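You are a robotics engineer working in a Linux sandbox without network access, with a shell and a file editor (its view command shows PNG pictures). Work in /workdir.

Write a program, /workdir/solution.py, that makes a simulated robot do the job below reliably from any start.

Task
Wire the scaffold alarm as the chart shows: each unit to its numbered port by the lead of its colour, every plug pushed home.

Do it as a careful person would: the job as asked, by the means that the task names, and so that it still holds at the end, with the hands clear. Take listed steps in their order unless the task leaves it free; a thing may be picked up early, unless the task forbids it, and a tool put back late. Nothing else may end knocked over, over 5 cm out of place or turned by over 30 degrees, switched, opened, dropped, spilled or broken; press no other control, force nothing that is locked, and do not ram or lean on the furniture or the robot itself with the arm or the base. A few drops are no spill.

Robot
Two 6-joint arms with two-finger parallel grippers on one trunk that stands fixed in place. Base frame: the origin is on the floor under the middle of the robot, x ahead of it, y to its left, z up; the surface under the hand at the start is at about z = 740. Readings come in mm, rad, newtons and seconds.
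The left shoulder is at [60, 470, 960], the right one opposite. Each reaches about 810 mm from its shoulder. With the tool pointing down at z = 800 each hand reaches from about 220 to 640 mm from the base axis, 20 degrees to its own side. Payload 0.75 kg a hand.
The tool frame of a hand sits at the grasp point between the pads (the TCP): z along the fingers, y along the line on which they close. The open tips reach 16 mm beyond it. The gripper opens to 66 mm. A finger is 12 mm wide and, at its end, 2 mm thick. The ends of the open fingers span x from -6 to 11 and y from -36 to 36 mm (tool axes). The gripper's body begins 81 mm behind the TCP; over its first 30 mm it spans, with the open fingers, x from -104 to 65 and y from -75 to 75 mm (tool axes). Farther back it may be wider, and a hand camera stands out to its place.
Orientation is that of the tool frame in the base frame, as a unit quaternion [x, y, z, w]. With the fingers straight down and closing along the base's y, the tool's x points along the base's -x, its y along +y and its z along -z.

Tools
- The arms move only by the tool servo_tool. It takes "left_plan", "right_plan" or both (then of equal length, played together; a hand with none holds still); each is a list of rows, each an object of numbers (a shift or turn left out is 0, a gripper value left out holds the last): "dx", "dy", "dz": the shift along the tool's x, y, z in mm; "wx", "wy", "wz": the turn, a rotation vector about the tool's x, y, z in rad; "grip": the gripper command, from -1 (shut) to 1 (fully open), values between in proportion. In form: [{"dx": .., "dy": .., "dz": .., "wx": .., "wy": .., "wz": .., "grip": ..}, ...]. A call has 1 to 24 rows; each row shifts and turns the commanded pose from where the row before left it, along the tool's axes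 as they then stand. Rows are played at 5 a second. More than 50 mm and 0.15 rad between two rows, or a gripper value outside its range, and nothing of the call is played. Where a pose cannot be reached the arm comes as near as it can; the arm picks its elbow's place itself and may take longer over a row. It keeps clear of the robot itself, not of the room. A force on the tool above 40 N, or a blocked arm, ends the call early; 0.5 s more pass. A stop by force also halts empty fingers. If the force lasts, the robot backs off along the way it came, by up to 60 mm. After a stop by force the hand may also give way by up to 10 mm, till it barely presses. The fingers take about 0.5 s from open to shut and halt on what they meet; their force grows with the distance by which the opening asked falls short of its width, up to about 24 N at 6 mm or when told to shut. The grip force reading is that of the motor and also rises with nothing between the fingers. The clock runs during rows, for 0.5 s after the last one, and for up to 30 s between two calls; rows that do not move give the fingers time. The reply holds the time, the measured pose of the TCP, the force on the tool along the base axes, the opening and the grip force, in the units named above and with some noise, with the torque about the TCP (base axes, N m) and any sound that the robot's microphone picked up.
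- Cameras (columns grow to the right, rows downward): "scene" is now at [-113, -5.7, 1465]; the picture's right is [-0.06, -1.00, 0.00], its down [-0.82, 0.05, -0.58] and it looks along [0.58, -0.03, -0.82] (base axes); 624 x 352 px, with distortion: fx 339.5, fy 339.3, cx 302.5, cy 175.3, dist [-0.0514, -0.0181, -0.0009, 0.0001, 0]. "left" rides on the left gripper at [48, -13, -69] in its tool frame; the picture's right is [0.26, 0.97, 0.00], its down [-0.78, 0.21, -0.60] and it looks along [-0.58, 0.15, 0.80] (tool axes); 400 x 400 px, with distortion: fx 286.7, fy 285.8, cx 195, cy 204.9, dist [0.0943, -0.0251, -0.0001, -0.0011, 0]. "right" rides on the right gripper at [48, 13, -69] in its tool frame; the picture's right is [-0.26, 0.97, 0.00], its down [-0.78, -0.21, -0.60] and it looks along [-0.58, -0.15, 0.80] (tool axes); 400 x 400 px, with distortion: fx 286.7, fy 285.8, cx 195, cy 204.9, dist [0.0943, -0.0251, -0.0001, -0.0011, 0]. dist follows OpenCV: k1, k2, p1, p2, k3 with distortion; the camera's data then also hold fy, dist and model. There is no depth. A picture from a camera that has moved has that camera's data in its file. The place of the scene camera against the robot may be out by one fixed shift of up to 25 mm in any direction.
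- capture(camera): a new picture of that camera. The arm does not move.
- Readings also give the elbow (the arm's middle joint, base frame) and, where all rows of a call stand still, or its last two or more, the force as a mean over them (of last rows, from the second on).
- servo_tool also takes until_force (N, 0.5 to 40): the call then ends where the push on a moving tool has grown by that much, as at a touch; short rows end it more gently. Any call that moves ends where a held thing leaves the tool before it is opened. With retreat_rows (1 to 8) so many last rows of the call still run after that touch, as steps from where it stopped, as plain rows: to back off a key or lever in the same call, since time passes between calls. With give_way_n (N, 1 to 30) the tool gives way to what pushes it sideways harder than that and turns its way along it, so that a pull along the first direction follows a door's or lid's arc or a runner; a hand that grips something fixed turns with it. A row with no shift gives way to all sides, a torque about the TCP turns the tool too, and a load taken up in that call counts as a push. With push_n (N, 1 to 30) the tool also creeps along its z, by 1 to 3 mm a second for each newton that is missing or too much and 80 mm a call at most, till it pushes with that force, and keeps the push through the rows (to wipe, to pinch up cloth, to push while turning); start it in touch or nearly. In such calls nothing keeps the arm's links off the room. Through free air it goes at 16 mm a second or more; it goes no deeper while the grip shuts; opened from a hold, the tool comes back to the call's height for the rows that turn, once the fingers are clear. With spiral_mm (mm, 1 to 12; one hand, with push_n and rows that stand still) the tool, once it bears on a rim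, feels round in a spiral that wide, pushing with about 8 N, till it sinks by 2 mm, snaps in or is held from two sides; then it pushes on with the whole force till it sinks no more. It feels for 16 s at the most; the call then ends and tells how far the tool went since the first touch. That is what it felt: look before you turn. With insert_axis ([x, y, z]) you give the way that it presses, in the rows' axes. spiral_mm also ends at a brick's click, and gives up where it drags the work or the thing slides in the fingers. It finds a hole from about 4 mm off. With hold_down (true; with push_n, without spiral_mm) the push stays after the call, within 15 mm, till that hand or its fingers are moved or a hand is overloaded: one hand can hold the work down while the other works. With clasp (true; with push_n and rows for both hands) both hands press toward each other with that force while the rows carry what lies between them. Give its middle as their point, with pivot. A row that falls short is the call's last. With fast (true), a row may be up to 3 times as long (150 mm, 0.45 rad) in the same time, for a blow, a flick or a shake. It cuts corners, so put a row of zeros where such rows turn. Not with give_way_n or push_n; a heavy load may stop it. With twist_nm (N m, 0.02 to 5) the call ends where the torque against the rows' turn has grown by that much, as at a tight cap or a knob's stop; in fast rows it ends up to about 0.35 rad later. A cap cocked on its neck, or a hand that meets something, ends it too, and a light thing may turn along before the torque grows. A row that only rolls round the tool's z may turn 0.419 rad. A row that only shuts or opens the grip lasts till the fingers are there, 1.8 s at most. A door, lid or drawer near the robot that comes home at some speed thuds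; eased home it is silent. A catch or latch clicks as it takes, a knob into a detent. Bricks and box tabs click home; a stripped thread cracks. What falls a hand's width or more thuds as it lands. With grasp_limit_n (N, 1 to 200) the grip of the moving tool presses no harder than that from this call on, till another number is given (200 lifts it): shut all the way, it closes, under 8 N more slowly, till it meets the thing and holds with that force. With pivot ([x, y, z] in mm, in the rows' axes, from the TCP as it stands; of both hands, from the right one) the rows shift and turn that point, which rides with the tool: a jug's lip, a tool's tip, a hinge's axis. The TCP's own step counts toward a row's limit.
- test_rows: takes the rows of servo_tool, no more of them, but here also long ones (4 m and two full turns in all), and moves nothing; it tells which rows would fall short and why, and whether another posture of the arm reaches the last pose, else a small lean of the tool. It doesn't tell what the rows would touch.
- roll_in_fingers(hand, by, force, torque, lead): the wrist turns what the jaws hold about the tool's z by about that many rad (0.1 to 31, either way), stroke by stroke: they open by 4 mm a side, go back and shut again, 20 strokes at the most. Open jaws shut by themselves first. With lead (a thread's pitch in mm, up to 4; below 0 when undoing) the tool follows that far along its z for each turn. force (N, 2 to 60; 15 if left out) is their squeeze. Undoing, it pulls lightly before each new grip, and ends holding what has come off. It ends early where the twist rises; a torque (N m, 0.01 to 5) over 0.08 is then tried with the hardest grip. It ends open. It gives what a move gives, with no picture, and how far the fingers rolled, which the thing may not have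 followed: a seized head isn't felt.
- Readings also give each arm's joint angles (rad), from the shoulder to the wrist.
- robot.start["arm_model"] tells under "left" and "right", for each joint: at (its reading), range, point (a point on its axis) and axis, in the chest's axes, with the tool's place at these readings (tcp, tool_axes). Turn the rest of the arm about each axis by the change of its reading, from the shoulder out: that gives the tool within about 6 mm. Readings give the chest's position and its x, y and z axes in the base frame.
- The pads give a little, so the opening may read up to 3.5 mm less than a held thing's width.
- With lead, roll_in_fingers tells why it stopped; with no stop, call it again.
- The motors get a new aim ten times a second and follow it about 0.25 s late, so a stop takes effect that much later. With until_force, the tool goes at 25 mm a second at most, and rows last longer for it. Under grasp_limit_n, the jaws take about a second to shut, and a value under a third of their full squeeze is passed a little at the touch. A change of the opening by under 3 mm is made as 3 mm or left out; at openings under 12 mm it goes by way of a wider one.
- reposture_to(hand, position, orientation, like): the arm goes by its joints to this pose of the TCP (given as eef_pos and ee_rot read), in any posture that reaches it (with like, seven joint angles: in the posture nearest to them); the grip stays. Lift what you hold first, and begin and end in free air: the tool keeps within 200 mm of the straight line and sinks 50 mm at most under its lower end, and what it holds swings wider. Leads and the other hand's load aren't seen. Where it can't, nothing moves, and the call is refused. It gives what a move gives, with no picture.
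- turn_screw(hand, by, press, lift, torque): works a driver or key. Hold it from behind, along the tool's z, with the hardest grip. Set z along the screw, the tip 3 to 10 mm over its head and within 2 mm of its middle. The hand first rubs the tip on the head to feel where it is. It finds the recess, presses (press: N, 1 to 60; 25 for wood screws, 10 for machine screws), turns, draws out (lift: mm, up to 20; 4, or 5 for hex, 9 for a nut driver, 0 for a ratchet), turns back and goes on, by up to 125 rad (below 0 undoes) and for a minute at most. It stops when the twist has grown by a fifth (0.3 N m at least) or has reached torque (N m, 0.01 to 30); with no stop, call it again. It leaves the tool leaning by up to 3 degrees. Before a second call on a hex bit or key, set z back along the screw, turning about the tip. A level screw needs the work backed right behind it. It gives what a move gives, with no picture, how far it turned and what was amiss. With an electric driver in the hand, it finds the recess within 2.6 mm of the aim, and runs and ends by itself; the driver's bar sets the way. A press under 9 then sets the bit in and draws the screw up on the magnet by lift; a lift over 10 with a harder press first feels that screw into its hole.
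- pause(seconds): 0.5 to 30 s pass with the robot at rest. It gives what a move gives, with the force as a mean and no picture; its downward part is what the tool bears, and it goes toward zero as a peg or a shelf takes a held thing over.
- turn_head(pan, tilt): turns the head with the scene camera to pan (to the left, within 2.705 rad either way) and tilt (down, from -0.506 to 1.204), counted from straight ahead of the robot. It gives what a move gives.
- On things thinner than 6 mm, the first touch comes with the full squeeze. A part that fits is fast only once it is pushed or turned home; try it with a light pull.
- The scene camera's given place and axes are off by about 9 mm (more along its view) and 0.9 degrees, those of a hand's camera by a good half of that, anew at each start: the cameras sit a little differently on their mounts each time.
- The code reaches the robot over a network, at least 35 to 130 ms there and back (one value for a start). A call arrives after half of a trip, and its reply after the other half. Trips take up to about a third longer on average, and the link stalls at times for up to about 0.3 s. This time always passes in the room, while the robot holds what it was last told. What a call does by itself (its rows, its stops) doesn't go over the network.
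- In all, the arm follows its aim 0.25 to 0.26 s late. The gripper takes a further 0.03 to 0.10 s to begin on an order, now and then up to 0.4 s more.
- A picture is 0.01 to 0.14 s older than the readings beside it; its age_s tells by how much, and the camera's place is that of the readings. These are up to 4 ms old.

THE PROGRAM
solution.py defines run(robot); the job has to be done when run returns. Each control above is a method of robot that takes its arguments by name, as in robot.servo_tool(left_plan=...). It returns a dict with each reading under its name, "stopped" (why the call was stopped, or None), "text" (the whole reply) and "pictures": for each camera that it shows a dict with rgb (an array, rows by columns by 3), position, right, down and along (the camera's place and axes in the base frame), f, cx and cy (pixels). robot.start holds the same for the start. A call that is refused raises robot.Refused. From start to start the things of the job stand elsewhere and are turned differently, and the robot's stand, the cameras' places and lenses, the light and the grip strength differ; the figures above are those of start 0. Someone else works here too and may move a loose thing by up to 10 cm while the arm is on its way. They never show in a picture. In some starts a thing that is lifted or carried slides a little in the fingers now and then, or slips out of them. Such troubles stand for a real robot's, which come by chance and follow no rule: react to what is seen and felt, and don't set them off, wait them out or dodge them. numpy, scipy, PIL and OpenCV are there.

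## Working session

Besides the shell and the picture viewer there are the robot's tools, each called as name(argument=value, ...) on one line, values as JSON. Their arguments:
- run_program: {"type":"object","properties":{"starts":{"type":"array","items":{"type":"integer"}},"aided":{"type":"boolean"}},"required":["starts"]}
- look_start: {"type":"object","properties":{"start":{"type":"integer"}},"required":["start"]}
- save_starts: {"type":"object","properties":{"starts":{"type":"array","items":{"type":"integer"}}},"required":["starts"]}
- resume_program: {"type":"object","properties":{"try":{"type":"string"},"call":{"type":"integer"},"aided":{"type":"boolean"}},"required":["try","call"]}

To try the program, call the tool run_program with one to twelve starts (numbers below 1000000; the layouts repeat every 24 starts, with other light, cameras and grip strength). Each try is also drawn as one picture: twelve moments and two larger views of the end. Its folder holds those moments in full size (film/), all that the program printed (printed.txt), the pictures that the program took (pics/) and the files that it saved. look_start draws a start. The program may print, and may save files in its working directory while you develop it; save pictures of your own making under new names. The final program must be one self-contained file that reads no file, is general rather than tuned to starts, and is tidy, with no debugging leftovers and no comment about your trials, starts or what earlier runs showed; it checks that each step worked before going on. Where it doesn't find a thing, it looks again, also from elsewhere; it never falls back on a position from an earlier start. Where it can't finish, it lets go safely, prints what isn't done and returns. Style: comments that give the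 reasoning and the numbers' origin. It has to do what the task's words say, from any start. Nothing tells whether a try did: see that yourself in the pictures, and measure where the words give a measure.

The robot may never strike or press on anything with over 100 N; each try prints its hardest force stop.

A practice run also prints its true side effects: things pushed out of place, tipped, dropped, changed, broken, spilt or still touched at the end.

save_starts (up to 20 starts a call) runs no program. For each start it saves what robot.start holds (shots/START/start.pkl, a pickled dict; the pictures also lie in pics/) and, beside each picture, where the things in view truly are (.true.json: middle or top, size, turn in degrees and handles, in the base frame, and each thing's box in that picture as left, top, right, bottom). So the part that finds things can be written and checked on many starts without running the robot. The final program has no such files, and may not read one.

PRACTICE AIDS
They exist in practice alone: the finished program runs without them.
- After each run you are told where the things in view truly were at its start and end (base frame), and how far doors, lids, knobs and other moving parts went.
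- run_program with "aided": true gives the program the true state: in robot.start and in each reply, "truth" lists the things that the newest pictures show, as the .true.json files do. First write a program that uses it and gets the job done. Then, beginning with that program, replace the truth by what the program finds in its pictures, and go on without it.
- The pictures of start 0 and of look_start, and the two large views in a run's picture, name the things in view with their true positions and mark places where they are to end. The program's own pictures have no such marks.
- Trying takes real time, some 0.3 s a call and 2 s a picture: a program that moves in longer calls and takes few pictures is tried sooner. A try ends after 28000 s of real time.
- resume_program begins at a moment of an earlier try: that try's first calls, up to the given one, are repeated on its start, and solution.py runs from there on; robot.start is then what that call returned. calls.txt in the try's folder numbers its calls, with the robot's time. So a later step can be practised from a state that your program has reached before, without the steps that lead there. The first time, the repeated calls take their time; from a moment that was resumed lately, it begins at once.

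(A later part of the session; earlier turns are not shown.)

```bash
cd /workdir && cat src/d_plugs.py
```

```text
# ---------------------------------------------------------------------------------------------
# Plugs in the hand cameras' pictures

# Hue, its tolerance (degrees) and saturation of the coloured plastics, with the table taken as grey.
HUES = {"red": (1, 11, 1.0), "orange": (21, 11, 0.95), "yellow": (50, 16, 0.85),
        "green": (136, 32, 0.55), "blue": (221, 24, 0.75), "purple": (274, 24, 0.45)}

# The body's twelve edges: the axis each runs along, and the signs of the two faces that meet in it.
EDGE_SIGNS = np.array([np.roll([0, a, b], k) for k in range(3) for a in (-1, 1) for b in (-1, 1)], float)
EDGE_WAYS = 1 - np.abs(EDGE_SIGNS)
EDGE_ROUNDING = 1.5
BOOT_PROBES, PIN_PROBES = np.linspace(-21.5, -15, 4), np.linspace(15, 20, 3)
# A plug in clear view scores 0.75 or more, one under a cord or in shade 0.5 or more; a bend of cord
# can reach 0.6.
CLEAR_LIKENESS, FAINT_LIKENESS = 0.62, 0.48
# Plugs that are home show level to 0.3 mm.  One on a pinched cord stands 1.5 mm proud, and one that
# hasn't snapped in 3 mm or more.
HOME_GAP = 1.0


def paint_maps(view):
    """For each lead's colour, how much each pixel looks like it, from 0 to 1."""
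    pixels = view.pixels(grid(np.arange(-250, -10, 5), np.arange(-540, 541, 5), [0]))
    table = sample(view.rgb, pixels)[sample(view.clear, pixels) > 0.99]
    grey = np.median(table if len(table) > 30 else view.rgb[view.clear > 0.99], axis=0)
    red, green, blue = np.moveaxis(cv2.GaussianBlur(view.rgb, (0, 0), 0.6) / grey, -1, 0)
    a, b, light = red - (green + blue) / 2, (green - blue) * 0.866, (red + green + blue) / 3
    hue, saturation = np.arctan2(b, a), np.hypot(a, b) / (light + 0.1)
    maps = {name: np.minimum(saturation / full, 1) * np.exp(-(wrap(hue - np.radians(own)) / np.radians(width)) ** 4)
            for name, (own, width, full) in HUES.items()}
    # White plastic is 1.0 to 1.6 times as bright as the table, black 0.15 to 0.45 times, and the
    # shade round any plug 0.55 to 0.8 times.
    maps["white"] = np.clip((light - 0.8) / 0.55, 0, 1) * np.clip(2 - saturation / 0.17, 0, 1)
    maps["black"] = np.clip((0.62 - np.maximum(np.maximum(red, green), blue)) / 0.26, 0, 1) * np.clip(2 - saturation / 0.3, 0, 1)
    maps["light"] = maps["white"] - maps["black"]
    return {name: np.float32(image) for name, image in maps.items()}


def unit(vectors):
    return vectors / (np.linalg.norm(vectors, axis=-1, keepdims=True) + 1e-9)


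class Silhouettes:
    """How n plugs with these places and axes would show in a view.  Points are in a plug's axes."""

    def __init__(self, view, places, axes):
        self.view, self.places, self.axes = view, places, axes
        self.eye = (view.place - places)[:, None] @ axes
        pixel = np.linalg.norm(self.eye, axis=-1).mean() / view.focal[0]
        # An outline is probed from both sides, near for sharpness and farther off for reach.
        self.offsets = np.array([-1, 1])[:, None] * max(0.4, 1.2 * pixel) * np.array([1, min(2.5, 1 + 1.25 / pixel)])

    def look(self, image, points):
        """The image's values at n sets of points, and how far each is in clear view."""
        points = np.broadcast_to(points, (len(self.places),) + points.shape[1:])
        placed = points.reshape(len(points), -1, 3) @ self.axes.transpose(0, 2, 1) + self.places[:, None]
        pixels = self.view.pixels(placed).reshape(points.shape[:-1] + (2,))
        return sample(image, pixels), sample(self.view.clear, pixels)

    def step(self, image, points, outward):
        """The image's value just inside the outline less that just outside, and how clear the view is."""
        values, seen = self.look(image, points[..., None, None, :] + outward[..., None, None, :] * self.offsets[..., None])
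        return values[:, :, :, 0] - values[:, :, :, 1], seen.min(3)

    def body(self):
        """Five points on each edge of the body, their outward ways, and each edge's share of the outline."""
        core = BODY_HALF - EDGE_ROUNDING
        middles = EDGE_SIGNS * core
        sight = unit(self.eye - middles)
        across = np.cross(EDGE_WAYS, sight)
        outward = unit(across) * np.sign((across * EDGE_SIGNS).sum(-1, keepdims=True))
        along = (EDGE_WAYS * core)[:, None] * np.linspace(-0.9, 0.9, 5)[:, None]
        # An edge is on the outline when just one of its faces is turned to the camera.
        shares = ((sight * EDGE_SIGNS > 0).sum(-1) == 1) * (EDGE_WAYS @ core) * np.linalg.norm(across, axis=-1)
        return (middles + outward * EDGE_ROUNDING)[:, :, None] + along, outward[:, :, None], shares

    def boot(self):
        """Points on both flanks of the boot, and their outward ways."""
        radii = np.interp(BOOT_PROBES, [BOOT_END, -BODY_HALF[0]], BOOT_RADII[::-1])
        outward = unit(np.cross(X, self.eye))[:, :, None] * np.array([-1, 1])[:, None, None]
        return np.outer(BOOT_PROBES, X) + outward * radii[:, None], outward

    def collar(self):
        """Points on the arc in which the boot meets the body, and their outward ways."""
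        angles = np.arctan2(self.eye[..., 2], self.eye[..., 1])[..., None] + np.linspace(-1, 1, 5)
        outward = np.stack([0 * angles, np.cos(angles), np.sin(angles)], -1)
        return outward * BOOT_RADII[0] - X * BODY_HALF[0], outward

    def crease(self):
        """Points on the rounded edge between the top and the rear face, and ways across it."""
        core = BODY_HALF - EDGE_ROUNDING
        middle = (core + 0.7 * EDGE_ROUNDING) * (Z - X)
        return (middle + np.outer(np.linspace(-0.8, 0.8, 5), core * Y))[None, None], 2 * unit(np.cross(Y, self.eye - middle))[:, :, None]

    def shown(self, along):
        """How far points on the axis are clear of the body, which hides its farther end."""
        slope = np.abs(self.eye[:, :, 1:]).max(-1) / np.maximum((along - self.eye[:, :, 0]) * np.sign(along), 1e-3)
        return np.clip((slope * (np.abs(along) - BODY_HALF[0]) - 4.5) / 2, 0.02, 1)


def plug_likeness(view, colour, places, axes):
    """How well plugs of that colour at n places and axes explain the picture: about 1 at best.
    The colour should fill the body and end at its outline, and the boot should be dark."""
    plugs = Silhouettes(view, places, axes)

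    def mean(values, seen, weights):
        """A weighted mean in which what is hidden counts as half right."""
        weights = np.broadcast_to(weights, values.shape).reshape(len(places), -1)
        return ((values * seen + 0.35 * (1 - seen)).reshape(weights.shape) * weights).sum(1) / (weights.sum(1) + 1e-6)

    def brightness(along):
        values, seen = plugs.look(view.paint["light"], np.outer(along, X)[None])
        return (values * seen * plugs.shown(along)).sum(1) / (plugs.shown(along).sum(1) + 0.5)

    points, outward, shares = plugs.body()
    outline = mean(*plugs.step(view.paint[colour], points, outward), shares[..., None, None])
    filling = mean(*plugs.look(view.paint[colour], grid([-5, 0, 5, 9], [-3, 3], [-1, 4])[None]), 1.0)
    # The dark boot and the bright pin tell the ends apart.
    boot = mean(*plugs.step(view.paint["black"], *plugs.boot()), plugs.shown(BOOT_PROBES)[:, None, :, None])
    ends = brightness(PIN_PROBES) - brightness(BOOT_PROBES)
    return 0.65 * outline + 0.15 * filling + 0.15 * boot + 0.12 * ends


class Plug:
    """A plug as last seen: the middle of its body, its axes (x towards the pin) and the likeness."""

    def __init__(self, colour, place, axes, likeness=0.0):
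        self.colour, self.place, self.axes, self.likeness = colour, place, axes, likeness
        self.yaw, self.pitch = np.arctan2(axes[1, 0], axes[0, 0]), np.arcsin(np.clip(axes[2, 0], -1, 1))
        # The body is square, so its roll repeats every quarter turn.
        self.roll = wrap(4 * np.arctan2(axes[2, 1], axes[2, 2])) / 4

    def corners(self):
        return self.place + corners([-BODY_HALF, BODY_HALF]) @ self.axes.T

    def pin(self):
        return self.place + PIN_TIP * self.axes[:, 0]

    def hangs(self):
        """Whether it has its pin in a socket."""
        return self.pin()[0] > -2 and abs(self.pin()[2] - SOCKET_Z) < 6

    def on(self, place, axes):
        """This plug, given in the axes of a tool that has this place and these axes."""
        return Plug(self.colour, place + axes @ self.place, axes @ self.axes, self.likeness)

    def pivoted(self, point, twist):
        """This plug after a turn about a point."""
        return self.on(point - turn(twist) @ point, turn(twist))

    def within(self, place, axes):
        """The reverse of on."""
        return self.on(-place @ axes, axes.T)


def overlap(plug, other):
    """Whether two sightings are of one plug: its middle may be mistaken by a body's length."""
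    return plug.colour == other.colour and np.linalg.norm(plug.place - other.place) < 2 * BODY_HALF[0] + 1


def lying(view, values):
    """Places and axes of plugs from x, y, yaw, pitch, roll and their clearance over the table.  A plug
    that doesn't lie flat is raised along the line of sight, so that it stays put in the picture."""
    axes = frame(values[:, 2]) @ Rotation.from_euler("YX", values[:, 3:5] * [-1, 1]).as_matrix()
    height = np.abs(axes[:, 2]) @ (BODY_HALF - EDGE_ROUNDING) + EDGE_ROUNDING + np.abs(values[:, 5])
    sight = np.column_stack([values[:, :2], np.full(len(values), BODY_HALF[2])]) - view.place
    return view.place + sight * ((height - view.place[2]) / sight[:, 2])[:, None], axes


def fit_lying(view, colour, spot):
    """The plug that best explains the picture near spot.  Most lie flat; cords under one lift or tip
    it, which is only believed where it fits clearly better, and up to 20 degrees: seen end on, a
    plug would pass for any small spot of its colour."""
    def score(values):
        pitch, roll, rise = np.abs(values[:, 3:]).T
        doubt = 0.09 * np.tanh(3.3 * pitch + 1.6 * roll + 0.1 * rise) + 0.003 * rise + 2 * np.maximum(pitch - 0.35, 0)
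        return plug_likeness(view, colour, *lying(view, values)) - doubt

    spot = view.place + (spot - view.place) * (BODY_HALF[2] - view.place[2]) / (spot[2] - view.place[2])
    near = np.arange(-6, 7, 4)
    tries = grid(spot[0] + near, spot[1] + near, np.arange(0, 6.28, 0.35), [0], [0], [0])
    values = score(tries)
    if values.max() < 0.25:
        return None
    # The body looks the same from both ends, so both ways round are tried.
    other_way = np.cos(tries[:, 2] - tries[values.argmax(), 2]) < 0
    fits = [climb(score, tries[start], [2.5, 2.5, 0.15, 0.05, 0.1, 0.5], 6, 120) for start in (values.argmax(), (values * other_way).argmax())]
    if 0.35 < max(fit[1] for fit in fits) < 0.75:
        fits += [climb(score, start + [0, 0, 0, 0, 0, 5], [2.5, 2.5, 0.2, 0.25, 0.4, 7], 10, 200) for start, _ in fits]
    places, axes = lying(view, max(fits, key=lambda fit: fit[1])[0][None])
    return Plug(colour, places[0], axes[0], plug_likeness(view, colour, places, axes)[0])


def sight_range(view):
    """How far off plugs are told well: seen from 33 degrees above, and 9 pixels wide."""
    return min(1.85 * view.place[2], 410.0)


def on_table(places):
    """Whether a plug can lie there: neither beyond the table's edges nor in or behind the row."""
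    x, aside = places[..., 0], np.abs(places[..., 1])
    return (x > TABLE_EDGE + 2) & (aside < TABLE_HALF - 15) & (x < np.where(aside > BOARD_HALF, 30, -9))


def find_lying(view, colour, least=FAINT_LIKENESS):
    """What may be plugs of that colour that lie on the table within sight."""
    pitch, farthest = 1.5, sight_range(view)
    xs, ys = np.arange(TABLE_EDGE - 40, 60, pitch), view.place[1] + np.arange(-0.85 * farthest, 0.85 * farthest, pitch)
    points = grid(xs, ys, [7]).reshape(len(xs), -1, 3)
    pixels = view.pixels(points)
    flat = sample(view.paint[colour], pixels)

    def opened(width):
        return cv2.morphologyEx(flat, cv2.MORPH_OPEN, cv2.getStructuringElement(cv2.MORPH_ELLIPSE, (int(width / pitch) | 1,) * 2))

    # What is wider than a cord and narrower than two bodies, and lies on the table.
    blobs = cv2.GaussianBlur((opened(8) - opened(30)) * sample(view.clear, pixels), (0, 0), 4 / pitch)
    blobs[(np.linalg.norm(points - view.place, axis=-1) > farthest) | ~on_table(points)] = 0
    found = []
    for _ in range(5):
        peak = np.unravel_index(blobs.argmax(), blobs.shape)
        if blobs[peak] < 0.25:
            break
        plug = fit_lying(view, colour, points[peak])
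        blobs[np.linalg.norm(points - points[peak], axis=-1) < 14] = 0
        if plug and plug.likeness > least and on_table(plug.place):
            found.append(plug)
    return [plug for plug in found if not any(other.likeness > plug.likeness and overlap(plug, other) for other in found)]


def fit_held(view, plug):
    """Where a plug between the fingers is, given a guess.  In the fingers' shade colours mislead,
    so any sharp change along its edges counts; a black plug gives half the contrast of the others."""
    contrast = 0.3 if plug.colour == "black" else 0.65
    image = np.log(cv2.GaussianBlur(view.rgb, (0, 0), 0.7) + 25)
    image = 2 * image - 1.2 * image.mean(2, keepdims=True)
    # How far a guess is usually out, along the plug's own axes and in pitch; a slip adds much more.
    doubt = np.array([2.5, 1.0, 1.2, 0.07])

    def placed(values):
        return plug.place + values[:, :3] @ plug.axes.T, plug.axes @ frame(0.0, values[:, 3])

    def likeness(values):
        plugs = Silhouettes(view, *placed(values))

        def edges(points, outward):
            return np.tanh(np.linalg.norm(plugs.step(image, points, outward)[0].mean(2), axis=-1) / contrast) @ [0.65, 0.35]

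        points, outward, shares = plugs.body()
        shares = np.minimum(shares, 5.0)
        body = (edges(points, outward) * shares).sum(1) / shares.sum(1)
        return 0.53 * body + 0.12 * edges(*plugs.boot()).mean(1) + 0.17 * edges(*plugs.collar())[:, 0] + 0.18 * edges(*plugs.crease())[:, 0]

    def score(values):
        return likeness(values) - 0.05 * np.log1p(((values / doubt) ** 2).sum(1))

    slips = grid(np.arange(-10.5, 11, 1.5), [-1, 0, 1], np.arange(-7, 7.5, 1.0), np.arange(-0.42, 0.8, 0.07))
    starts = slips[np.argsort(-np.concatenate([score(part) for part in np.array_split(slips, 8)]))[:2]]
    best, _ = max((climb(score, start, 0.5 * doubt, 6, 200) for start in (np.zeros(4), *starts)), key=lambda fit: fit[1])
    places, axes = placed(best[None])
    return Plug(plug.colour, places[0], axes[0], likeness(best[None])[0])


def seated_box(socket):
    return [SOCKETS[socket] + [BOOT_END - BODY_HALF[0], -7.5, -7.5], SOCKETS[socket] + [0, 7.5, 7.5]]


def see_socket(view, socket):
    """The plug of the right colour that best explains the picture at a socket, home or part way
    out; None if the picture doesn't show that place well."""
    if view.shows(corners(seated_box(socket))) < 0.7 or np.linalg.norm(view.place - SOCKETS[socket]) > 350:
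        return None
    colour = next(colour for colour, sockets in CHART.items() if socket in sockets)

    def placed(values):
        # The farther out it hangs, the more it can sway and droop about the socket's mouth.
        sway = values[:, 4:] * np.clip(-values[:, :1] / 6 - 0.4, 0, 1)
        axes = frame(sway[:, 0], sway[:, 1]) @ frame(0.0, 0.0, values[:, 3])
        return SOCKETS[socket] + values[:, :3] * [0, 1, 1] + axes[:, :, 0] * (values[:, :1] - BODY_HALF[0]), axes

    def score(values):
        return plug_likeness(view, colour, *placed(values)) - values ** 2 @ [0, 0.01, 0.01, 0, 0.3, 0.3] - 0.003 * np.abs(values[:, 0])

    rolls = np.arange(-0.75, 0.8, 0.15)
    tries = np.vstack([grid(np.arange(-8, 2, 1.0), [-1, 0, 1], [0], rolls, [0], [0]), grid([-8, -6], [0], [0], rolls, [-0.25, 0, 0.25], [0, 0.25])])
    places, axes = placed(climb(score, tries[score(tries).argmax()], [1, 0.7, 0.7, 0.12, 0.1, 0.1], 6, 150)[0][None])
    return Plug(colour, places[0], axes[0], plug_likeness(view, colour, places, axes)[0])


def face_gap(plug):
    return -plug.place[0] - BODY_HALF[0]


def socket_gaps(view, sockets):
    """For those of the sockets that show, the plug in each and its gap at the face.  A view is out by
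    up to 1.5 mm as a whole, so a gap is counted from the level of the other plugs in it."""
    plugs = {socket: plug for socket in sockets if (plug := see_socket(view, socket))}
    sights = {}
    for socket, plug in plugs.items():
        level = [face_gap(other) for other in plugs.values() if other is not plug and other.likeness > CLEAR_LIKENESS]
        sights[socket] = plug, face_gap(plug) - np.median(level + [0.0] * (len(level) < 2))
    return sights
```

```bash
cd /workdir && cat src/e_bench.py src/f_plan.py
```

```text
# ---------------------------------------------------------------------------------------------
# What is on the table, and the room that it leaves for a hand

def finger_points(opening):
    """Points on the outer edges of both fingers, in tool axes from the grip point."""
    back, across, side = grid([0, 6, 12, 19, 27, 37, 50, 68, 86], [0, 0.5, 1], [-1, 1]).T
    x = (-2 - 0.39 * back) * (1 - across) + (8 + 0.3 * back) * across
    return np.column_stack([x, side * (opening / 2 + np.minimum(1.5 + 0.38 * back, 27)), 16.5 - back]) - GRIP_POINT


# The rest of the hand: the fingers' rail, the camera, the motor and the wrist.
PALM_POINTS = np.vstack([grid([-37, -6, 25], np.linspace(-75, 75, 9), [-72, -104]), grid([42, 65], [-25, 25], [-68, -92]),
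                         grid([-104, -80, -55], [-30, 0, 30], [-90, -135]), grid([-40, 40], [-40, 40], [-135, -190])]) - GRIP_POINT

# Boxes, each by its lowest and highest corner.
ROW_BOXES = [[(-4, -BOARD_HALF, -50), (80, BOARD_HALF, BOARD_TOP)], [(0, -HUB_HALF, 0), (80, HUB_HALF, HUB_TOP)]]
ROW_BOXES += [[(0, y - UNIT_HALF, 0), (60, y + UNIT_HALF, UNIT_BOX_TOP)] for y in UNIT_Y.values()]
ROW_BOXES += [[(x, UNIT_Y[name] - half, UNIT_BOX_TOP), (60, UNIT_Y[name] + half, top)] for name, (x, half, top) in UNIT_TOP.items()]

# The robot keeps a hand off the plate that carries its arms: off all that is behind this x of the
# base frame and under this height over the table.
PLATE_X, PLATE_TOP = 180.0, 110.0


class Bench:
    """Which sockets are filled and where the loose plugs were last seen."""

    def __init__(self, calibration):
        self.calibration = calibration
        self.seated = set()
        # Sockets in which a plug may have been left hanging, and those from which one stands proud.
        self.tried, self.proud = set(), set()
        self.loose = {colour: [] for colour in CHART}
        # Guesses at plugs that have moved unseen.
        self.traces = {colour: [] for colour in CHART}
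        # What looked like a plug, but was none from close by or to the fingers.
        self.misses = []

    def open_sockets(self, colour):
        return [socket for socket in CHART[colour] if socket not in self.seated]

    def missing(self, colour):
        return len(self.open_sockets(colour)) - len(self.loose[colour])

    def forget(self, plug):
        self.loose[plug.colour] = [other for other in self.loose[plug.colour] if other is not plug]

    def lose(self, plug):
        self.forget(plug)
        self.traces[plug.colour].append(plug)

    def credit(self, plug):
        """A plug's likeness, less something for each time that a hand has found nothing there."""
        return plug.likeness - 0.1 * sum(overlap(plug, other) for other in self.misses)

    def reopen(self, socket, plug):
        self.seated.remove(socket)
        self.proud.add(socket)
        self.lose(plug)

    def trace(self, colour):
        """A guess at a missing plug: as it was lost, else a lead's length behind its twin, else before its unit."""
        if self.traces[colour]:
            return self.traces[colour][-1]
        for twin in self.loose[colour]:
            return Plug(colour, twin.place - LEAD_LENGTH * twin.axes[:, 0], frame(twin.yaw + np.pi))
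        return Plug(colour, SOCKETS[CHART[colour][0]] - 130 * X, frame(0.0))

    def tow(self, colour, end):
        """One plug of a lead has been taken to end, which drags the other along the row till the cord is slack."""
        for twin in self.loose[colour]:
            self.lose(twin)
            slack = np.sqrt(max(TETHER ** 2 - (twin.place[0] - end[0]) ** 2, 0))
            twin.place[1] = np.clip(twin.place[1], end[1] - slack, end[1] + slack)

    def clearance(self, poses, opening):
        """For each of n poses, the hand's least distance from the row, the seated plugs and the
        robot's plate, and that of its palm from the table."""
        axes = hand_axes(poses[:, 3], poses[:, 4], poses[:, 5])
        points = np.float32(np.vstack([PALM_POINTS, finger_points(opening)]) @ axes.transpose(0, 2, 1) + poses[:, None, :3])
        origin, site = self.calibration.site()
        least = np.minimum(points[:, :len(PALM_POINTS), 2].min(1) - 8,
                           np.maximum(points @ site[0] + origin[0] - PLATE_X, points[..., 2] - PLATE_TOP).min(1))
        lowest, highest = points.min(1), points.max(1)
        for low, high in np.float32(ROW_BOXES + [seated_box(socket) for socket in self.seated]):
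            near = np.all((highest > low - 15) & (lowest < high + 15), axis=1)
            beyond = np.maximum(low - points[near], points[near] - high)
            distance = np.linalg.norm(np.maximum(beyond, 0), axis=-1) + np.minimum(beyond.max(-1), 0)
            least[near] = np.minimum(least[near], distance.min(1))
        return np.minimum(least, 15.0)

    def crowding(self, poses, opening):
        """A cost for passing close: infinite under 3 mm, which is twice what a hand is placed to."""
        room = self.clearance(poses, opening)
        return np.where(room < 3, np.inf, (np.maximum(9 - room, 0) / 8) ** 2)

    def take_in(self, view, least):
        """Update the plugs from a view: add those that it shows, forget those that it should."""
        hanging = []
        for socket in self.tried - self.seated:
            plug = see_socket(view, socket)
            if plug and plug.likeness > least:
                if face_gap(plug) < HOME_GAP and socket not in self.proud:
                    self.seated.add(socket)
                else:
                    hanging.append(plug)
        plain = copy(view)
        plain.clear = view.clear.copy()
        for socket in self.seated:
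            plain.hide(corners(seated_box(socket)))
        for plug in hanging:
            plain.hide(plug.corners())
        for colour in CHART:
            wanted = len(self.open_sockets(colour))
            found = [plug for plug in hanging if plug.colour == colour]
            found += [plug for plug in find_lying(plain, colour) if self.credit(plug) > least] if wanted else []
            for plug in self.loose[colour]:
                same = [other for other in found if overlap(plug, other)]
                if np.linalg.norm(plug.place - view.place) < 0.85 * sight_range(view) and plain.shows(plug.corners()) > 0.9:
                    # Less will do to confirm a plug than to find one.
                    again = None if same or plug.hangs() else fit_lying(plain, colour, plug.place)
                    if again and self.credit(again) > FAINT_LIKENESS:
                        found.append(again)
                    elif not same:
                        self.lose(plug)
                elif all(other.likeness < plug.likeness - 0.1 for other in same):
                    # A glimpse from afar or past a finger doesn't replace a better sight.
                    found = [other for other in found if other not in same] + [plug]
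            found = self.loose[colour] = sorted(found, key=self.credit, reverse=True)[:wanted]
            # The traces nearest to known plugs have been followed up.
            traces = self.traces[colour]
            while len(traces) > self.missing(colour):
                traces.remove(min(traces, key=lambda trace: min([np.linalg.norm(trace.place - plug.place) for plug in found], default=0)))


# ---------------------------------------------------------------------------------------------
# Choosing poses

# The fingers' opening on the way, when coming down over a plug (4 mm to spare on each side) and
# when letting go.
WAY_OPENING, GRASP_OPENING, RELEASE_OPENING = 36.0, 21.0, 20.0
# The opening reads 8 mm on a plug's boot, 12 on its body, and up to 16 across its corners or with a
# cord caught beside it.  These limits lie between.
HELD_WIDTHS = 10.0, 13.8, 17.0
# A plug stays level, so the hand has one tilt from the table to the socket.  Under 12 degrees the
# fingers lean against the row, over 40 the camera meets the table.
TILTS = np.radians([12, 16, 20, 24, 28, 32, 36, 40])
ROLLS = np.radians([0, -8, 8, -16, 16, -24, 24, -32, 32, -40, 40])
# The hand may be turned against a plug by this much: closing squares the plug up.
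SKEWS = np.radians([0, -14, 14, -27, 27])


def grasp_opening(skew):
    """Across a skewed plug the fingers' own width takes up room."""
    return GRASP_OPENING + 22 * abs(np.sin(skew))


def grasp_poses(places, yaws, tilts, rolls, opening=GRASP_OPENING, floor=0.0):
    """Poses with the fingers astride plugs at places, and their tips at the height of floor."""
    angles = np.column_stack(np.broadcast_arrays(yaws, tilts, rolls))
    tips = finger_points(opening)[:6] @ hand_axes(*angles.T).transpose(0, 2, 1)
    up = frame(angles[:, 0], 0.0, angles[:, 2])[:, :, 2]
    return np.column_stack([places - up * ((tips[..., 2].min(1) + places[..., 2] - floor) / up[:, 2])[:, None], angles])


def hover_poses(grasps):
    """Above and behind grasps, where the camera sees the plug well under the fingertips."""
    heading = frame(grasps[:, 3])[:, :, 0]
    return grasps + np.column_stack([52 * Z - 18 * heading, np.zeros((len(grasps), 3))])


def grasp_costs(arm, bench, poses, opening=GRASP_OPENING):
    """What speaks against each of these poses for taking a plug."""
    costs = arm.effort(poses) + 0.3 * arm.effort(hover_poses(poses)) + ((poses[:, 4] - 0.4) / 0.6) ** 2
    able = np.isfinite(costs)
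    costs[able] += bench.crowding(poses[able], opening)
    return costs


def grasps_of(arm, bench, plug, turned, tilt):
    """The costs and poses for taking a plug, turned by 0 or pi against the hand, so that it is level
    when the hand has this tilt.  A rolled or skewed hand gets past the row, the robot's plate and
    the wrist's stop, but holds less surely."""
    floor, own_roll = (plug.place[2] - BODY_HALF[2], plug.roll) if plug.hangs() else (0.0, 0.0)
    found = []
    for skew in SKEWS[:1] if plug.hangs() else SKEWS:
        rolls, opening = ROLLS[:5] if skew else ROLLS, grasp_opening(skew)
        poses = grasp_poses(plug.place, plug.yaw + turned + skew, tilt + perch(plug) * np.cos(turned), rolls + own_roll, opening, floor)
        costs = grasp_costs(arm, bench, poses, opening) + (rolls / 0.3) ** 2 + (skew / 0.36) ** 2
        found += [(cost, pose) for cost, pose in zip(costs, poses) if np.isfinite(cost)]
    return found


def perch(plug):
    """The pitch of a plug that rests on cords, less what the fingers will press out of it."""
    return 0.7 * plug.pitch * (plug.place[2] > 9)


def insert_options(arm, bench, socket, tilts, place=GRIP_POINT):
    """For each tilt, the best roll about the plug's axis for pushing it into socket, and its cost.
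    The plug's middle is at this place in tool axes."""
    tilt, roll = grid(tilts, np.radians(np.arange(-48, 49, 6))).T
    home = np.column_stack([SOCKETS[socket] - X * BODY_HALF[0] - hand_axes(0.0, tilt, roll) @ (place - GRIP_POINT), 0 * tilt, tilt, roll])
    # Under a push, the commanded pose lies some 25 mm beyond the true one.
    costs = np.max([arm.effort(shifted(home, X * along)) for along in (-35, 0, 12)], axis=0) + (roll / 0.9) ** 2
    able = np.isfinite(costs)
    costs[able] += bench.crowding(home[able], RELEASE_OPENING)
    costs = costs.reshape(len(tilts), -1)
    return roll[costs.argmin(1)], costs.min(1)


def socket_cost(arms, bench, socket):
    """How hard a socket is for the arm that it suits best; 4 stands for out of reach."""
    return min(4.0, *(insert_options(arm, bench, socket, TILTS[::2])[1].min() for arm in arms))


def hindrance(arms, bench, socket):
    """How much harder a plug in this socket would make the open ones beside it."""
    beside = [other for other in PORT_Y.keys() - bench.seated if 0 < abs(PORT_Y[other] - SOCKETS[socket][1]) < 40]
    before = sum(socket_cost(arms, bench, other) for other in beside)
    bench.seated.add(socket)
    after = sum(socket_cost(arms, bench, other) for other in beside)
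    bench.seated.remove(socket)
    return after - before


def resting_spots(arms, bench, plug, socket):
    """Places and yaws in which to lay a plug down on its way to socket, and the cost of each: that
    of going on from there, and of how far its cord has to be dragged and bent."""
    x, y, yaws = grid([-85, -125, -165], SOCKETS[socket][1] + np.arange(-240, 241, 40), np.radians(np.arange(-90, 91, 30))).T
    places = np.column_stack([x, y, np.full(len(x), BODY_HALF[2])])
    costs = np.full(len(x), np.inf)
    for arm in arms:
        for tilt, cost in zip(TILTS, insert_options(arm, bench, socket, TILTS)[1]):
            if np.isfinite(cost):
                costs = np.minimum(costs, cost + grasp_costs(arm, bench, grasp_poses(places, yaws, tilt, 0.0)))
    # Nearer the row, the cords of finished leads lie thicker.
    costs += np.linalg.norm(places - plug.place, axis=1) / 300 + np.abs(wrap(yaws - plug.yaw)) / 4 + x / 250 + 1
    for other in sum(bench.loose.values(), []):
        if other is not plug:
            costs[np.linalg.norm(places - other.place, axis=1) < 55] += 2
    for end in bench.seated.intersection(CHART[plug.colour]):
        costs[np.linalg.norm(places - SOCKETS[end], axis=1) > TETHER - 20] = np.inf
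    return places, yaws, costs


def resting_pose(arm, bench, spots, turned, tilt):
    """The best pose, and its cost, for laying down on one of the spots a plug that this arm holds
    with this tilt, and turned by this angle against the hand."""
    places, yaws, costs = spots
    poses = grasp_poses(places, yaws + turned, tilt, 0.0)
    costs = costs + grasp_costs(arm, bench, poses)
    return poses[costs.argmin()], costs.min()


# A way to deal with a plug: which arm takes it in which pose, and where it lays it down again, if at all.
Option = namedtuple("Option", "cost arm grasp rest")


def options_for(arms, bench, plug, socket):
    """Ways to get a plug to socket.  Laying it down in between is only thought of where there is no
    good way in one grasp; then the hand may also take it from its pin's end."""
    options = []
    for arm in arms:
        for tilt, more in zip(TILTS, insert_options(arm, bench, socket, TILTS)[1]):
            if np.isfinite(more):
                options += [Option(cost + more, arm, pose, None) for cost, pose in grasps_of(arm, bench, plug, 0.0, tilt)]
    if all(option.cost > 3.5 for option in options):
        spots = resting_spots(arms, bench, plug, socket)
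        for arm, turned, tilt in product(arms, (0.0, np.pi), (0.0, *TILTS[::2])):
            grasps = grasps_of(arm, bench, plug, turned, tilt)
            rest, more = resting_pose(arm, bench, spots, turned, tilt) if grasps else (None, np.inf)
            if np.isfinite(more):
                options += [Option(cost + more + 1.5, arm, pose, rest) for cost, pose in grasps]
    return options


def way_to(arm, bench, goal, height, opening):
    """Poses that lead to goal at about this height, clear of things and within the arm's reach; None
    if there are none.  Ways that go higher, that turn farther from the row, that tilt the hand less
    meanwhile or that go lower, down to 45 mm, are tried in the order of their extra effort."""
    start, goal = arm.pose(), arm.unwound(goal)
    ends = np.array([start, goal])
    room = min(7.0, bench.clearance(ends, opening).min() - 1)
    ways = grid([rise for rise in (0, 15, 35, 70, 120, -25, -50) if height + rise >= 45], [0, 55, 80, 110], [0, 0.2, 0.4])
    for rise, back, upright in ways[np.argsort(np.abs(ways) @ [1.0, 0.4, 120.0] + 100 * (ways[:, 0] < 0))]:
        raised = np.maximum(ends, [-np.inf, -np.inf, height + rise, -np.inf, -np.inf, -np.inf])
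        drawn = raised - [0, 0, 0, 0, upright, 0]
        if back:
            drawn[:, 0] = np.minimum(drawn[:, 0], -back)
        poses, last = [], start
        for pose in (raised[0], drawn[0], drawn[1], raised[1]):
            if min(np.abs((pose - other) * [1, 1, 1, 100, 100, 100]).max() for other in (last, goal)) > 3:
                poses.append(pose)
                last = pose
        route = arm.route(poses + [goal], 20.0)
        smooth = np.abs(np.diff(arm.joints_for(route), axis=0)).max() < 0.6
        if smooth and arm.strain(route).max() < 1.2 and bench.clearance(route, opening).min() > room:
            return poses + [goal]
    return None
```

```bash
cd /workdir && sed -n 1,330p src/g_job.py
```

```text
# ---------------------------------------------------------------------------------------------
# The job

TABLE_Z = 740.0

# Poses for the left hand (the right one's are mirrored).  The first looks at the units from a safe
# height; the others see sockets from many sides, which is what tells the wrist's errors apart.
CALIBRATION_POSES = [(-170, 290, 190, 0, 0.2, 0), (-120, 350, 120, -0.6, 0.35, 0), (-95, 285, 75, 0, 0.35, 0),
                     (-120, 190, 130, 0.65, 0.35, 0), (-95, 100, 70, 0, 0.45, 0), (-100, 10, 80, 0, 0.45, -0.2),
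                     (-120, 170, 115, -0.8, 0.35, 0)]
# Looking along the row from 170 mm up, a picture shows the table's whole depth and 200 mm of its length.
SWEEP_POSES = [(-140, y, 170, -np.pi / 2, 0, 0) for y in (130, 280, 430, 590)]

# A socket's funnel catches a pin 1.7 mm off.  After a miss these offsets in y and z are tried; the
# camera tells the pin's height less well than its place to the side.
PECKS = [(0, 0), (0, 2), (0, -2), (2, 0), (-2, 0), (0, 0), (0, 4.2), (0, -4.2)]
# The pin's depth, the push and the rocking across it, step by step.  A pin slides in freely for 3 mm
# and snaps at 5 to 25 N.  It wedges at a slant of 5 degrees, which 2 mm at the fingers give it, so
# a plug that doesn't go is rocked, with enough force to overcome the joints' friction.
PUSHES = [(2, 0, 0), (4, 3, 0), (5, 7, 0), (6, 12, 0), (7, 18, 0), (8, 22, 7), (9, 24, 11), (9, 29, 11), (9, 29, 14), (9, 35, 11)]
PULLS = [(-8, 0), (-15, 7), (-22, 10), (-28, 10), (-34, 12)]
# The round in which it is rocked, sideways and up: mostly in the plane in which it pivots.
ROCKING = np.array([(0, 0, -1), (0, 0, -1), (0, 0.6, 0), (0, 0, 1), (0, 0, 1), (0, -0.6, 0), (0, 0, 0)])
# The cords of finished leads arch up to 80 mm over the table; a plug is carried over them.
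CARRY_HEIGHT = 105.0
# A lead takes two attempts if all goes well, and is left after this many.
MOST_ATTEMPTS = 14


class Job:
    def __init__(self, robot):
        self.robot = robot
        self.calibration = Calibration(TABLE_Z)
        self.bench = Bench(self.calibration)
        self.arms = [Arm(robot, index, self.calibration) for index in (0, 1)]
        # The arm that is over the table, and the plug that it holds, in tool axes.
        self.busy = None
        self.held = None
        self.attempts = dict.fromkeys(CHART, 0)
        self.failures = dict.fromkeys(SOCKETS, 0)

    # -- getting about

    def park(self, arm):
        """Put a hand up in front of its shoulder, out of the head camera's view of the row."""
        origin, site = self.calibration.site()
        pose = np.r_[(np.array([300, 400 * arm.side, TABLE_Z + 260]) - origin) @ site, 0, 0, 0]
        way = way_to(arm, self.bench, pose, 130, arm.opening) if arm is self.busy else [pose]
        arm.move(*(way or [shifted(arm.pose(), 100 * Z), pose]), step=45)
        self.busy = None

    def travel(self, arm, goal, height, opening=None, step=40.0):
        """Only one arm is over the table at a time."""
        if self.busy not in (None, arm):
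            self.park(self.busy)
        self.busy = arm
        way = way_to(arm, self.bench, goal, height, max(arm.opening, opening or 0))
        if way is None:
            raise Failed(f"no clear way for the {arm.name} hand")
        arm.move(*way, step=step, opening=opening)

    def visit(self, arm, pose):
        """Take the open hand to about this pose for a look; False if it can't go there."""
        pose = arm.easiest(pose, np.arange(0, 150, 20), np.arange(-0.3, 0.31, 0.1), np.arange(0, 0.5, 0.1))
        if pose is None or self.bench.clearance(pose[None], 66.0)[0] < 8:
            return False
        try:
            self.travel(arm, pose, 70, 66.0)
        except Failed as failure:
            print("Another view is needed:", failure)
            return False
        return True

    # -- looking

    def locate_row(self):
        for arm in self.arms:
            self.park(arm)
        for pan, tilt in ((0.0, 0.85), (0.3, 0.75), (-0.3, 0.75), (0.0, 1.0)):
            self.robot.turn_head(pan=pan, tilt=tilt)
            row, quality = find_row(View(self.robot.capture(camera="scene")["pictures"]["scene"]), TABLE_Z)
            print('row', row, quality)  #dbg
            if quality > 0.5:
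                return self.calibration.set_row(*row)
        raise Failed("the row of units was not found")

    def calibrate(self, arm):
        """Sight sockets from all calibration poses; if they don't fit together, begin anew a little aside."""
        for aside in (0 * X, -20 * X - 35 * Y + 10 * Z, -10 * X + 35 * Y + 20 * Z):
            values, sightings, counted = self.calibration.values.copy(), list(self.calibration.sightings), 0
            for pose in CALIBRATION_POSES:
                if self.visit(arm, arm.mirrored(shifted(pose, aside))):
                    view = arm.look()
                    if counted < 2 and align_row(view) < 0.45:
                        continue
                    sockets = find_sockets(view, SOCKETS, 12)
                    self.calibration.add(arm, arm.joints, view, sockets)
                    counted += len(sockets)
            print('calibrated', arm.name, counted, round(self.calibration.miss, 2), self.calibration.values[:4], np.concatenate(self.calibration.of(arm)) * ([1e3] * 6 + [1] * 3 + [1e3] * 3))  #dbg
            if counted >= 10 and self.calibration.miss < 0.8:
                return
            self.calibration.values, self.calibration.sightings = values, sightings
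        raise Failed(f"the {arm.name} arm could not be calibrated")

    def observe(self, arm, least=CLEAR_LIKENESS):
        view = arm.look()
        view.paint = paint_maps(view)
        self.bench.take_in(view, least)
        return view

    def survey(self, spot, yaw, least=CLEAR_LIKENESS):
        """A view along yaw with spot between the open fingers, from the nearer hand that can give one."""
        pose = np.r_[spot[:2] - 90 * frame(yaw)[:2, 0], 140, yaw, 0, 0]
        for arm in sorted(self.arms, key=lambda arm: np.linalg.norm(arm.from_shoulder(pose)) - 150 * (arm is self.busy)):
            if self.visit(arm, pose):
                return self.observe(arm, least)
        return None

    def search(self, colour):
        """Look for a lead's missing plugs: where one should be, then from other sides and farther
        off, then again for anything faintly like one, and at last everywhere."""
        spots = grid([-60, -180], np.arange(-540, 541, 180))
        for end in self.bench.seated.intersection(CHART[colour]):
            spots = spots[np.linalg.norm(spots - SOCKETS[end][:2], axis=1) < LEAD_LENGTH + 90]
        for least, count in ((CLEAR_LIKENESS, 12), (FAINT_LIKENESS, 3), (CLEAR_LIKENESS - 0.07, 3 * len(spots))):
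            done = set()
            while self.bench.missing(colour) and len(done) < count:
                trace = self.bench.trace(colour)
                views = {(*spot, yaw) for spot in (trace.place[:2], *spots) for yaw in (-np.pi / 2, 0.0, np.pi / 2)}
                view = min(views - done, key=lambda view: np.linalg.norm(view[:2] - trace.place[:2]) + 80 * abs(wrap(view[2] - trace.yaw)))
                done.add(view)
                self.survey(np.array(view[:2]), view[2], least)
                print('   search', colour, np.round(view, 1), least, [(p.place[:2].round().tolist(), round(np.degrees(p.yaw)), round(float(p.likeness), 2)) for p in self.bench.loose[colour]])  #dbg
        if self.bench.missing(colour):
            # What the fingers once missed may have been a plug after all.
            self.bench.misses = []

    def inspect(self):
        """Look at every filled socket, and reopen those that are seen to be empty or not pushed home."""
        unsure = {socket: [] for socket in self.bench.seated}
        for socket in sorted(unsure, key=lambda socket: -self.busy.side * SOCKETS[socket][1]):
            # Seen along the row, a gap at the face lies across the picture.
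            inward = -np.copysign(np.pi / 2, SOCKETS[socket][1] + self.calibration.values[1])
            for yaw, ahead in ((inward, 0), (inward, 70), (inward / 2, 0), (0.0, 0)):
                view = self.survey(SOCKETS[socket] - 55 * X - ahead * frame(yaw)[:, 0], yaw) if socket in unsure else None
                for other, (plug, gap) in socket_gaps(view, self.bench.seated).items() if view else ():
                    print('   inspect', other, round(float(plug.likeness), 2), round(-plug.place[0] - BODY_HALF[0], 1), round(gap, 1))  #dbg
                    if other in unsure:
                        unsure[other].append((plug, gap))
                        gaps = [gap for plug, gap in unsure[other] if plug.likeness > FAINT_LIKENESS]
                        # Half the limit will do from one picture.
                        if gaps and np.median(gaps) < HOME_GAP * min(len(gaps) / 2 + 0.1, 1):
                            del unsure[other]
        for socket, sights in unsure.items():
            plug, gap = max(sights, key=lambda sight: sight[0].likeness, default=(None, 0))
            # An empty socket scores under 0.2.  Where pictures leave it open, the snap is trusted.
            if plug and (plug.likeness < 0.3 or plug.likeness > FAINT_LIKENESS and gap > HOME_GAP):
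                print(f"The plug in {socket} is not home.")
                self.bench.reopen(socket, plug)

    # -- handling

    def options(self, plug, socket):
        """The ways to deal with a plug, the best first.  After failures the order is shaken up, so
        that the same thing isn't tried again."""
        options = options_for(self.arms, self.bench, plug, socket)
        shake = np.random.default_rng(self.failures[socket]).random(len(options)) * min(self.failures[socket], 3) * 0.4
        options = [option._replace(cost=option.cost + more + 0.15 * (option.arm is not self.busy)) for option, more in zip(options, shake)]
        return sorted(options, key=lambda option: option.cost)

    def approach(self, plug, socket):
        """Go over a plug and look at it from close by, till the best way to take it begins where
        the hand is.  Gives the plug as it lies now, and that way."""
        looked = None
        for _ in range(4):
            for option in self.options(plug, socket)[:40]:
                hover = option.arm.unwound(hover_poses(option.grasp[None])[0])
                change = hover - option.arm.pose()
                if looked is not option.arm or np.linalg.norm(change[:3]) > 25 or abs(change[3]) > 0.45:
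                    if way_to(option.arm, self.bench, hover, 65, max(option.arm.opening, WAY_OPENING)):
                        break
                elif option.arm.may_go(option.grasp):
                    return plug, option
                print('   may not', np.degrees(option.grasp[3:]).round())  #dbg
            else:
                self.bench.lose(plug)
                raise Failed(f"the {plug.colour} plug can't be taken where it lies")
            print('PLUG', plug.colour, socket, plug.place.round(), round(np.degrees(plug.yaw)), round(float(plug.likeness), 2), option.arm.name, 'cost', round(option.cost, 2), 'yaw, tilt, roll', np.degrees(option.grasp[3:]).round(), 'rest', option.rest)  #dbg
            self.travel(option.arm, hover, 65, WAY_OPENING)
            looked = option.arm
            # Only this view counts now.
            plug.likeness = 0.0
            self.observe(looked)
            near = [seen for seen in self.bench.loose[plug.colour] if seen is not plug and np.linalg.norm(seen.place - plug.place) < 60]
            if plug in self.bench.loose[plug.colour]:
                self.bench.lose(plug)
            if not near:
                self.bench.misses.append(plug)
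                raise Failed(f"the {plug.colour} plug is no longer where it was")
            plug = min(near, key=lambda seen: np.linalg.norm(seen.place - plug.place))
            print('   seen', plug.place.round(1), round(np.degrees(plug.yaw)), round(float(plug.likeness), 2), plug.axes[2].round(2))  #dbg
        raise Failed(f"the {plug.colour} plug doesn't show clearly")

    def descend(self, arm, down, opening, on_table):
        """Lower the fingers round a plug, to a light touch if it lies on the table.  Gives the height
        at which the readings then put their tips."""
        arm.move(shifted(down, 30 * Z), opening=opening, step=20)
        for height in (17, 21, 17, 21, 17):
            arm.move(shifted(down, height * Z), step=8)
            off = (arm.pose() - down)[:3] @ frame(down[3])
            print('   above', height, off.round(1))  #dbg
            if height == 17 and np.all(np.abs(off[:2]) < [4, 2.5]):
                break
        free = arm.force()[2]
        for gap in (8, 3, -1, -4) if on_table else (8, 3, 0):
            arm.move(shifted(down, gap * Z), step=8, free=gap > 5)
            height, load = arm.pose()[2] - down[2], arm.force()[2] - free
            print('   down', gap, ((arm.pose() - down)[:3] @ frame(down[3])).round(1), round(load))  #dbg
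            if gap < 5 and height > gap + 1.5 and load > 3.5:
                break
        # Fingers that rub hard on the table jam as they close.
        if load > 8:
            arm.relax()
        return height

    def pick(self, arm, plug, grasp, attempt):
        """Take a plug a little behind its middle, which keeps the fingers off the face; after a
        failure somewhere else, as a cord or a neighbour may be in the way."""
        on_table, opening = not plug.hangs(), grasp_opening(grasp[3] - plug.yaw)
        down = shifted(grasp, frame(plug.yaw)[:, 0] * (-2, -6, 2)[attempt % 3])
        height = self.descend(arm, down, opening, on_table)
        # On a cord the tips stop at 4 mm, on a plug at 12.
        if height > max(7.5, on_table * (plug.place[2] - 3)):
            raise Failed(f"the fingers didn't get down beside the {plug.colour} plug")
        arm.grip(0.0)
        if arm.opening < 7:
            self.bench.misses.append(plug)
        # Where the tips touch the table, the height that is read for them is the readings' error.
        error = height if on_table and abs(height) < 3 else 0.0
        print('   width', arm.opening, 'F', arm.force().round())  #dbg
        if arm.opening > HELD_WIDTHS[1] and abs(grasp[5]) < 0.35:
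            # A cord beside the plug is caught too: close again above it.
            arm.grip(opening)
            arm.move(shifted(down, 12 * Z), step=8, free=False)
            arm.move(shifted(down, (5 + error) * Z), step=8, free=False)
            arm.grip(0.0)
            print('   width', arm.opening, 'F', arm.force().round())  #dbg
        if not HELD_WIDTHS[0] < arm.opening < HELD_WIDTHS[2]:
            self.bench.lose(plug)
            raise Failed(f"the fingers didn't close on the {plug.colour} plug")
        self.bench.forget(plug)
        # Closing has centred the plug between the fingers and squared it up with them.
        turned = np.pi * (np.cos(plug.yaw - grasp[3]) < 0)
        place = Plug(plug.colour, plug.place + error * Z, plug.axes).within(*arm.tool()).place * [1, 0, 1]
        self.held = Plug(plug.colour, place, hand_axes(0.0, arm.pose()[4]).T @ frame(turned, perch(plug)))
        if not on_table:
            self.pull(arm)
            arm.move(shifted(arm.pose(), -12 * X), step=8, free=False)
        elif arm.opening > HELD_WIDTHS[1]:
            # Held across its corners, it may roll square once it is off the table.
            arm.move(shifted(arm.pose(), 10 * Z), step=8, free=False)
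            print('   lifted', arm.opening)  #dbg

    def check_held(self, arm):
        if arm.opening < HELD_WIDTHS[0]:
            raise Failed(f"the {self.held.colour} plug has slipped out")

    def pin_pose(self, socket, angles, depth, aside=(0, 0)):
        """The pose with this tilt and roll that puts the held plug's pin that deep in socket."""
        axes = hand_axes(0.0, *angles)
        return np.r_[SOCKETS[socket] + np.r_[depth, aside] - axes @ (self.held.pin() - GRIP_POINT), 0.0, angles]

    def pin_place(self, arm, socket):
        return self.held.on(*arm.tool()).pin() - SOCKETS[socket]

    def slant(self, tilt):
        """How far the held plug's nose is up when the hand has this tilt."""
        return tilt - np.arctan2(self.held.axes[2, 0], -self.held.axes[0, 0])

    def pin_angles(self, arm, socket):
        """The tilt and roll for pushing the held plug into socket: level, if the row leaves room for that."""
        slants = np.radians([0, -2, 2, -4, 4, -7, 7, -10, 10, -14, 14])
        tilts = slants - self.slant(0.0)
        rolls, costs = insert_options(arm, self.bench, socket, tilts, self.held.place)
        costs += np.abs(slants) / 0.05
        behind, _, above = (GRIP_POINT - self.held.place) @ self.held.axes * [-1, 1, 1]
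        if not (np.isfinite(costs.min()) and behind < 14 and above < 10 and arm.opening < HELD_WIDTHS[1]):
            raise Failed(f"the {self.held.colour} plug sits badly in the fingers")
        return tilts[costs.argmin()], rolls[costs.argmin()]

    def work(self, arm, pose, lag, force, rocking):
        """Push or pull the held plug along the sockets' axis, rocking it meanwhile."""
        forces = force * X + rocking * ROCKING @ frame(0.0, 0.0, pose[5]).T
        try:
            arm.press(pose, lag, self.held.place, forces if rocking else forces[:1])
        except Failed:
            # With the joints' friction in the reading, a firm push may end at the robot's 40 N.
            self.check_held(arm)
        print('   work', force, rocking, self.held.on(*arm.tool()).pin().round(1), arm.force().round(), arm.sounds, (arm.reply["stopped"] or "")[:7])  #dbg

    def push(self, arm, socket, angles, aside, most):
        """Lead the pin to the socket and push it along its axis, up to the given force, till it snaps.
        Gives "home", "jammed", "missed", or "slid" if the hand moves across the face, which a pin in
        the hole allows by 2.5 mm at most."""
        # Coming on in even steps keeps each joint on one side of its play.
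        for _ in range(3):
            for depth in (-12, -6, -2):
                arm.move(self.pin_pose(socket, angles, depth, aside), step=8, free=depth < -3)
            print('   near', aside, self.pin_place(arm, socket).round(1), 'slant', round(np.degrees(self.slant(angles[0]))))  #dbg
            if np.linalg.norm(self.pin_place(arm, socket)[1:] - aside) < 1.7:
                break
        lag = arm.joints_for(self.pin_pose(socket, angles, -2, aside)[None])[0] - arm.aim
        arm.heard("snap")
        outcome, places, leeway = "jammed", [], 3.3 + PIN_TIP * abs(self.slant(angles[0]))
        for depth, force, rocking in (step for step in PUSHES if step[1] <= most):
            self.work(arm, self.pin_pose(socket, angles, depth, aside), lag, force, rocking)
            if "snap" in arm.sounds:
                self.work(arm, self.pin_pose(socket, angles, PIN_LENGTH, aside), lag, min(force, 22), 0)
                break
            places.append(self.pin_place(arm, socket))
            gain = places[-1] - places[0]
            # In the hole the first three steps gain 2 mm or more, on the face next to nothing.
            if len(places) == 3 and gain[0] < 1.3:
                outcome = "missed"
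                break
            if np.linalg.norm(gain[1:]) > leeway:
                outcome = "slid"
                break
```

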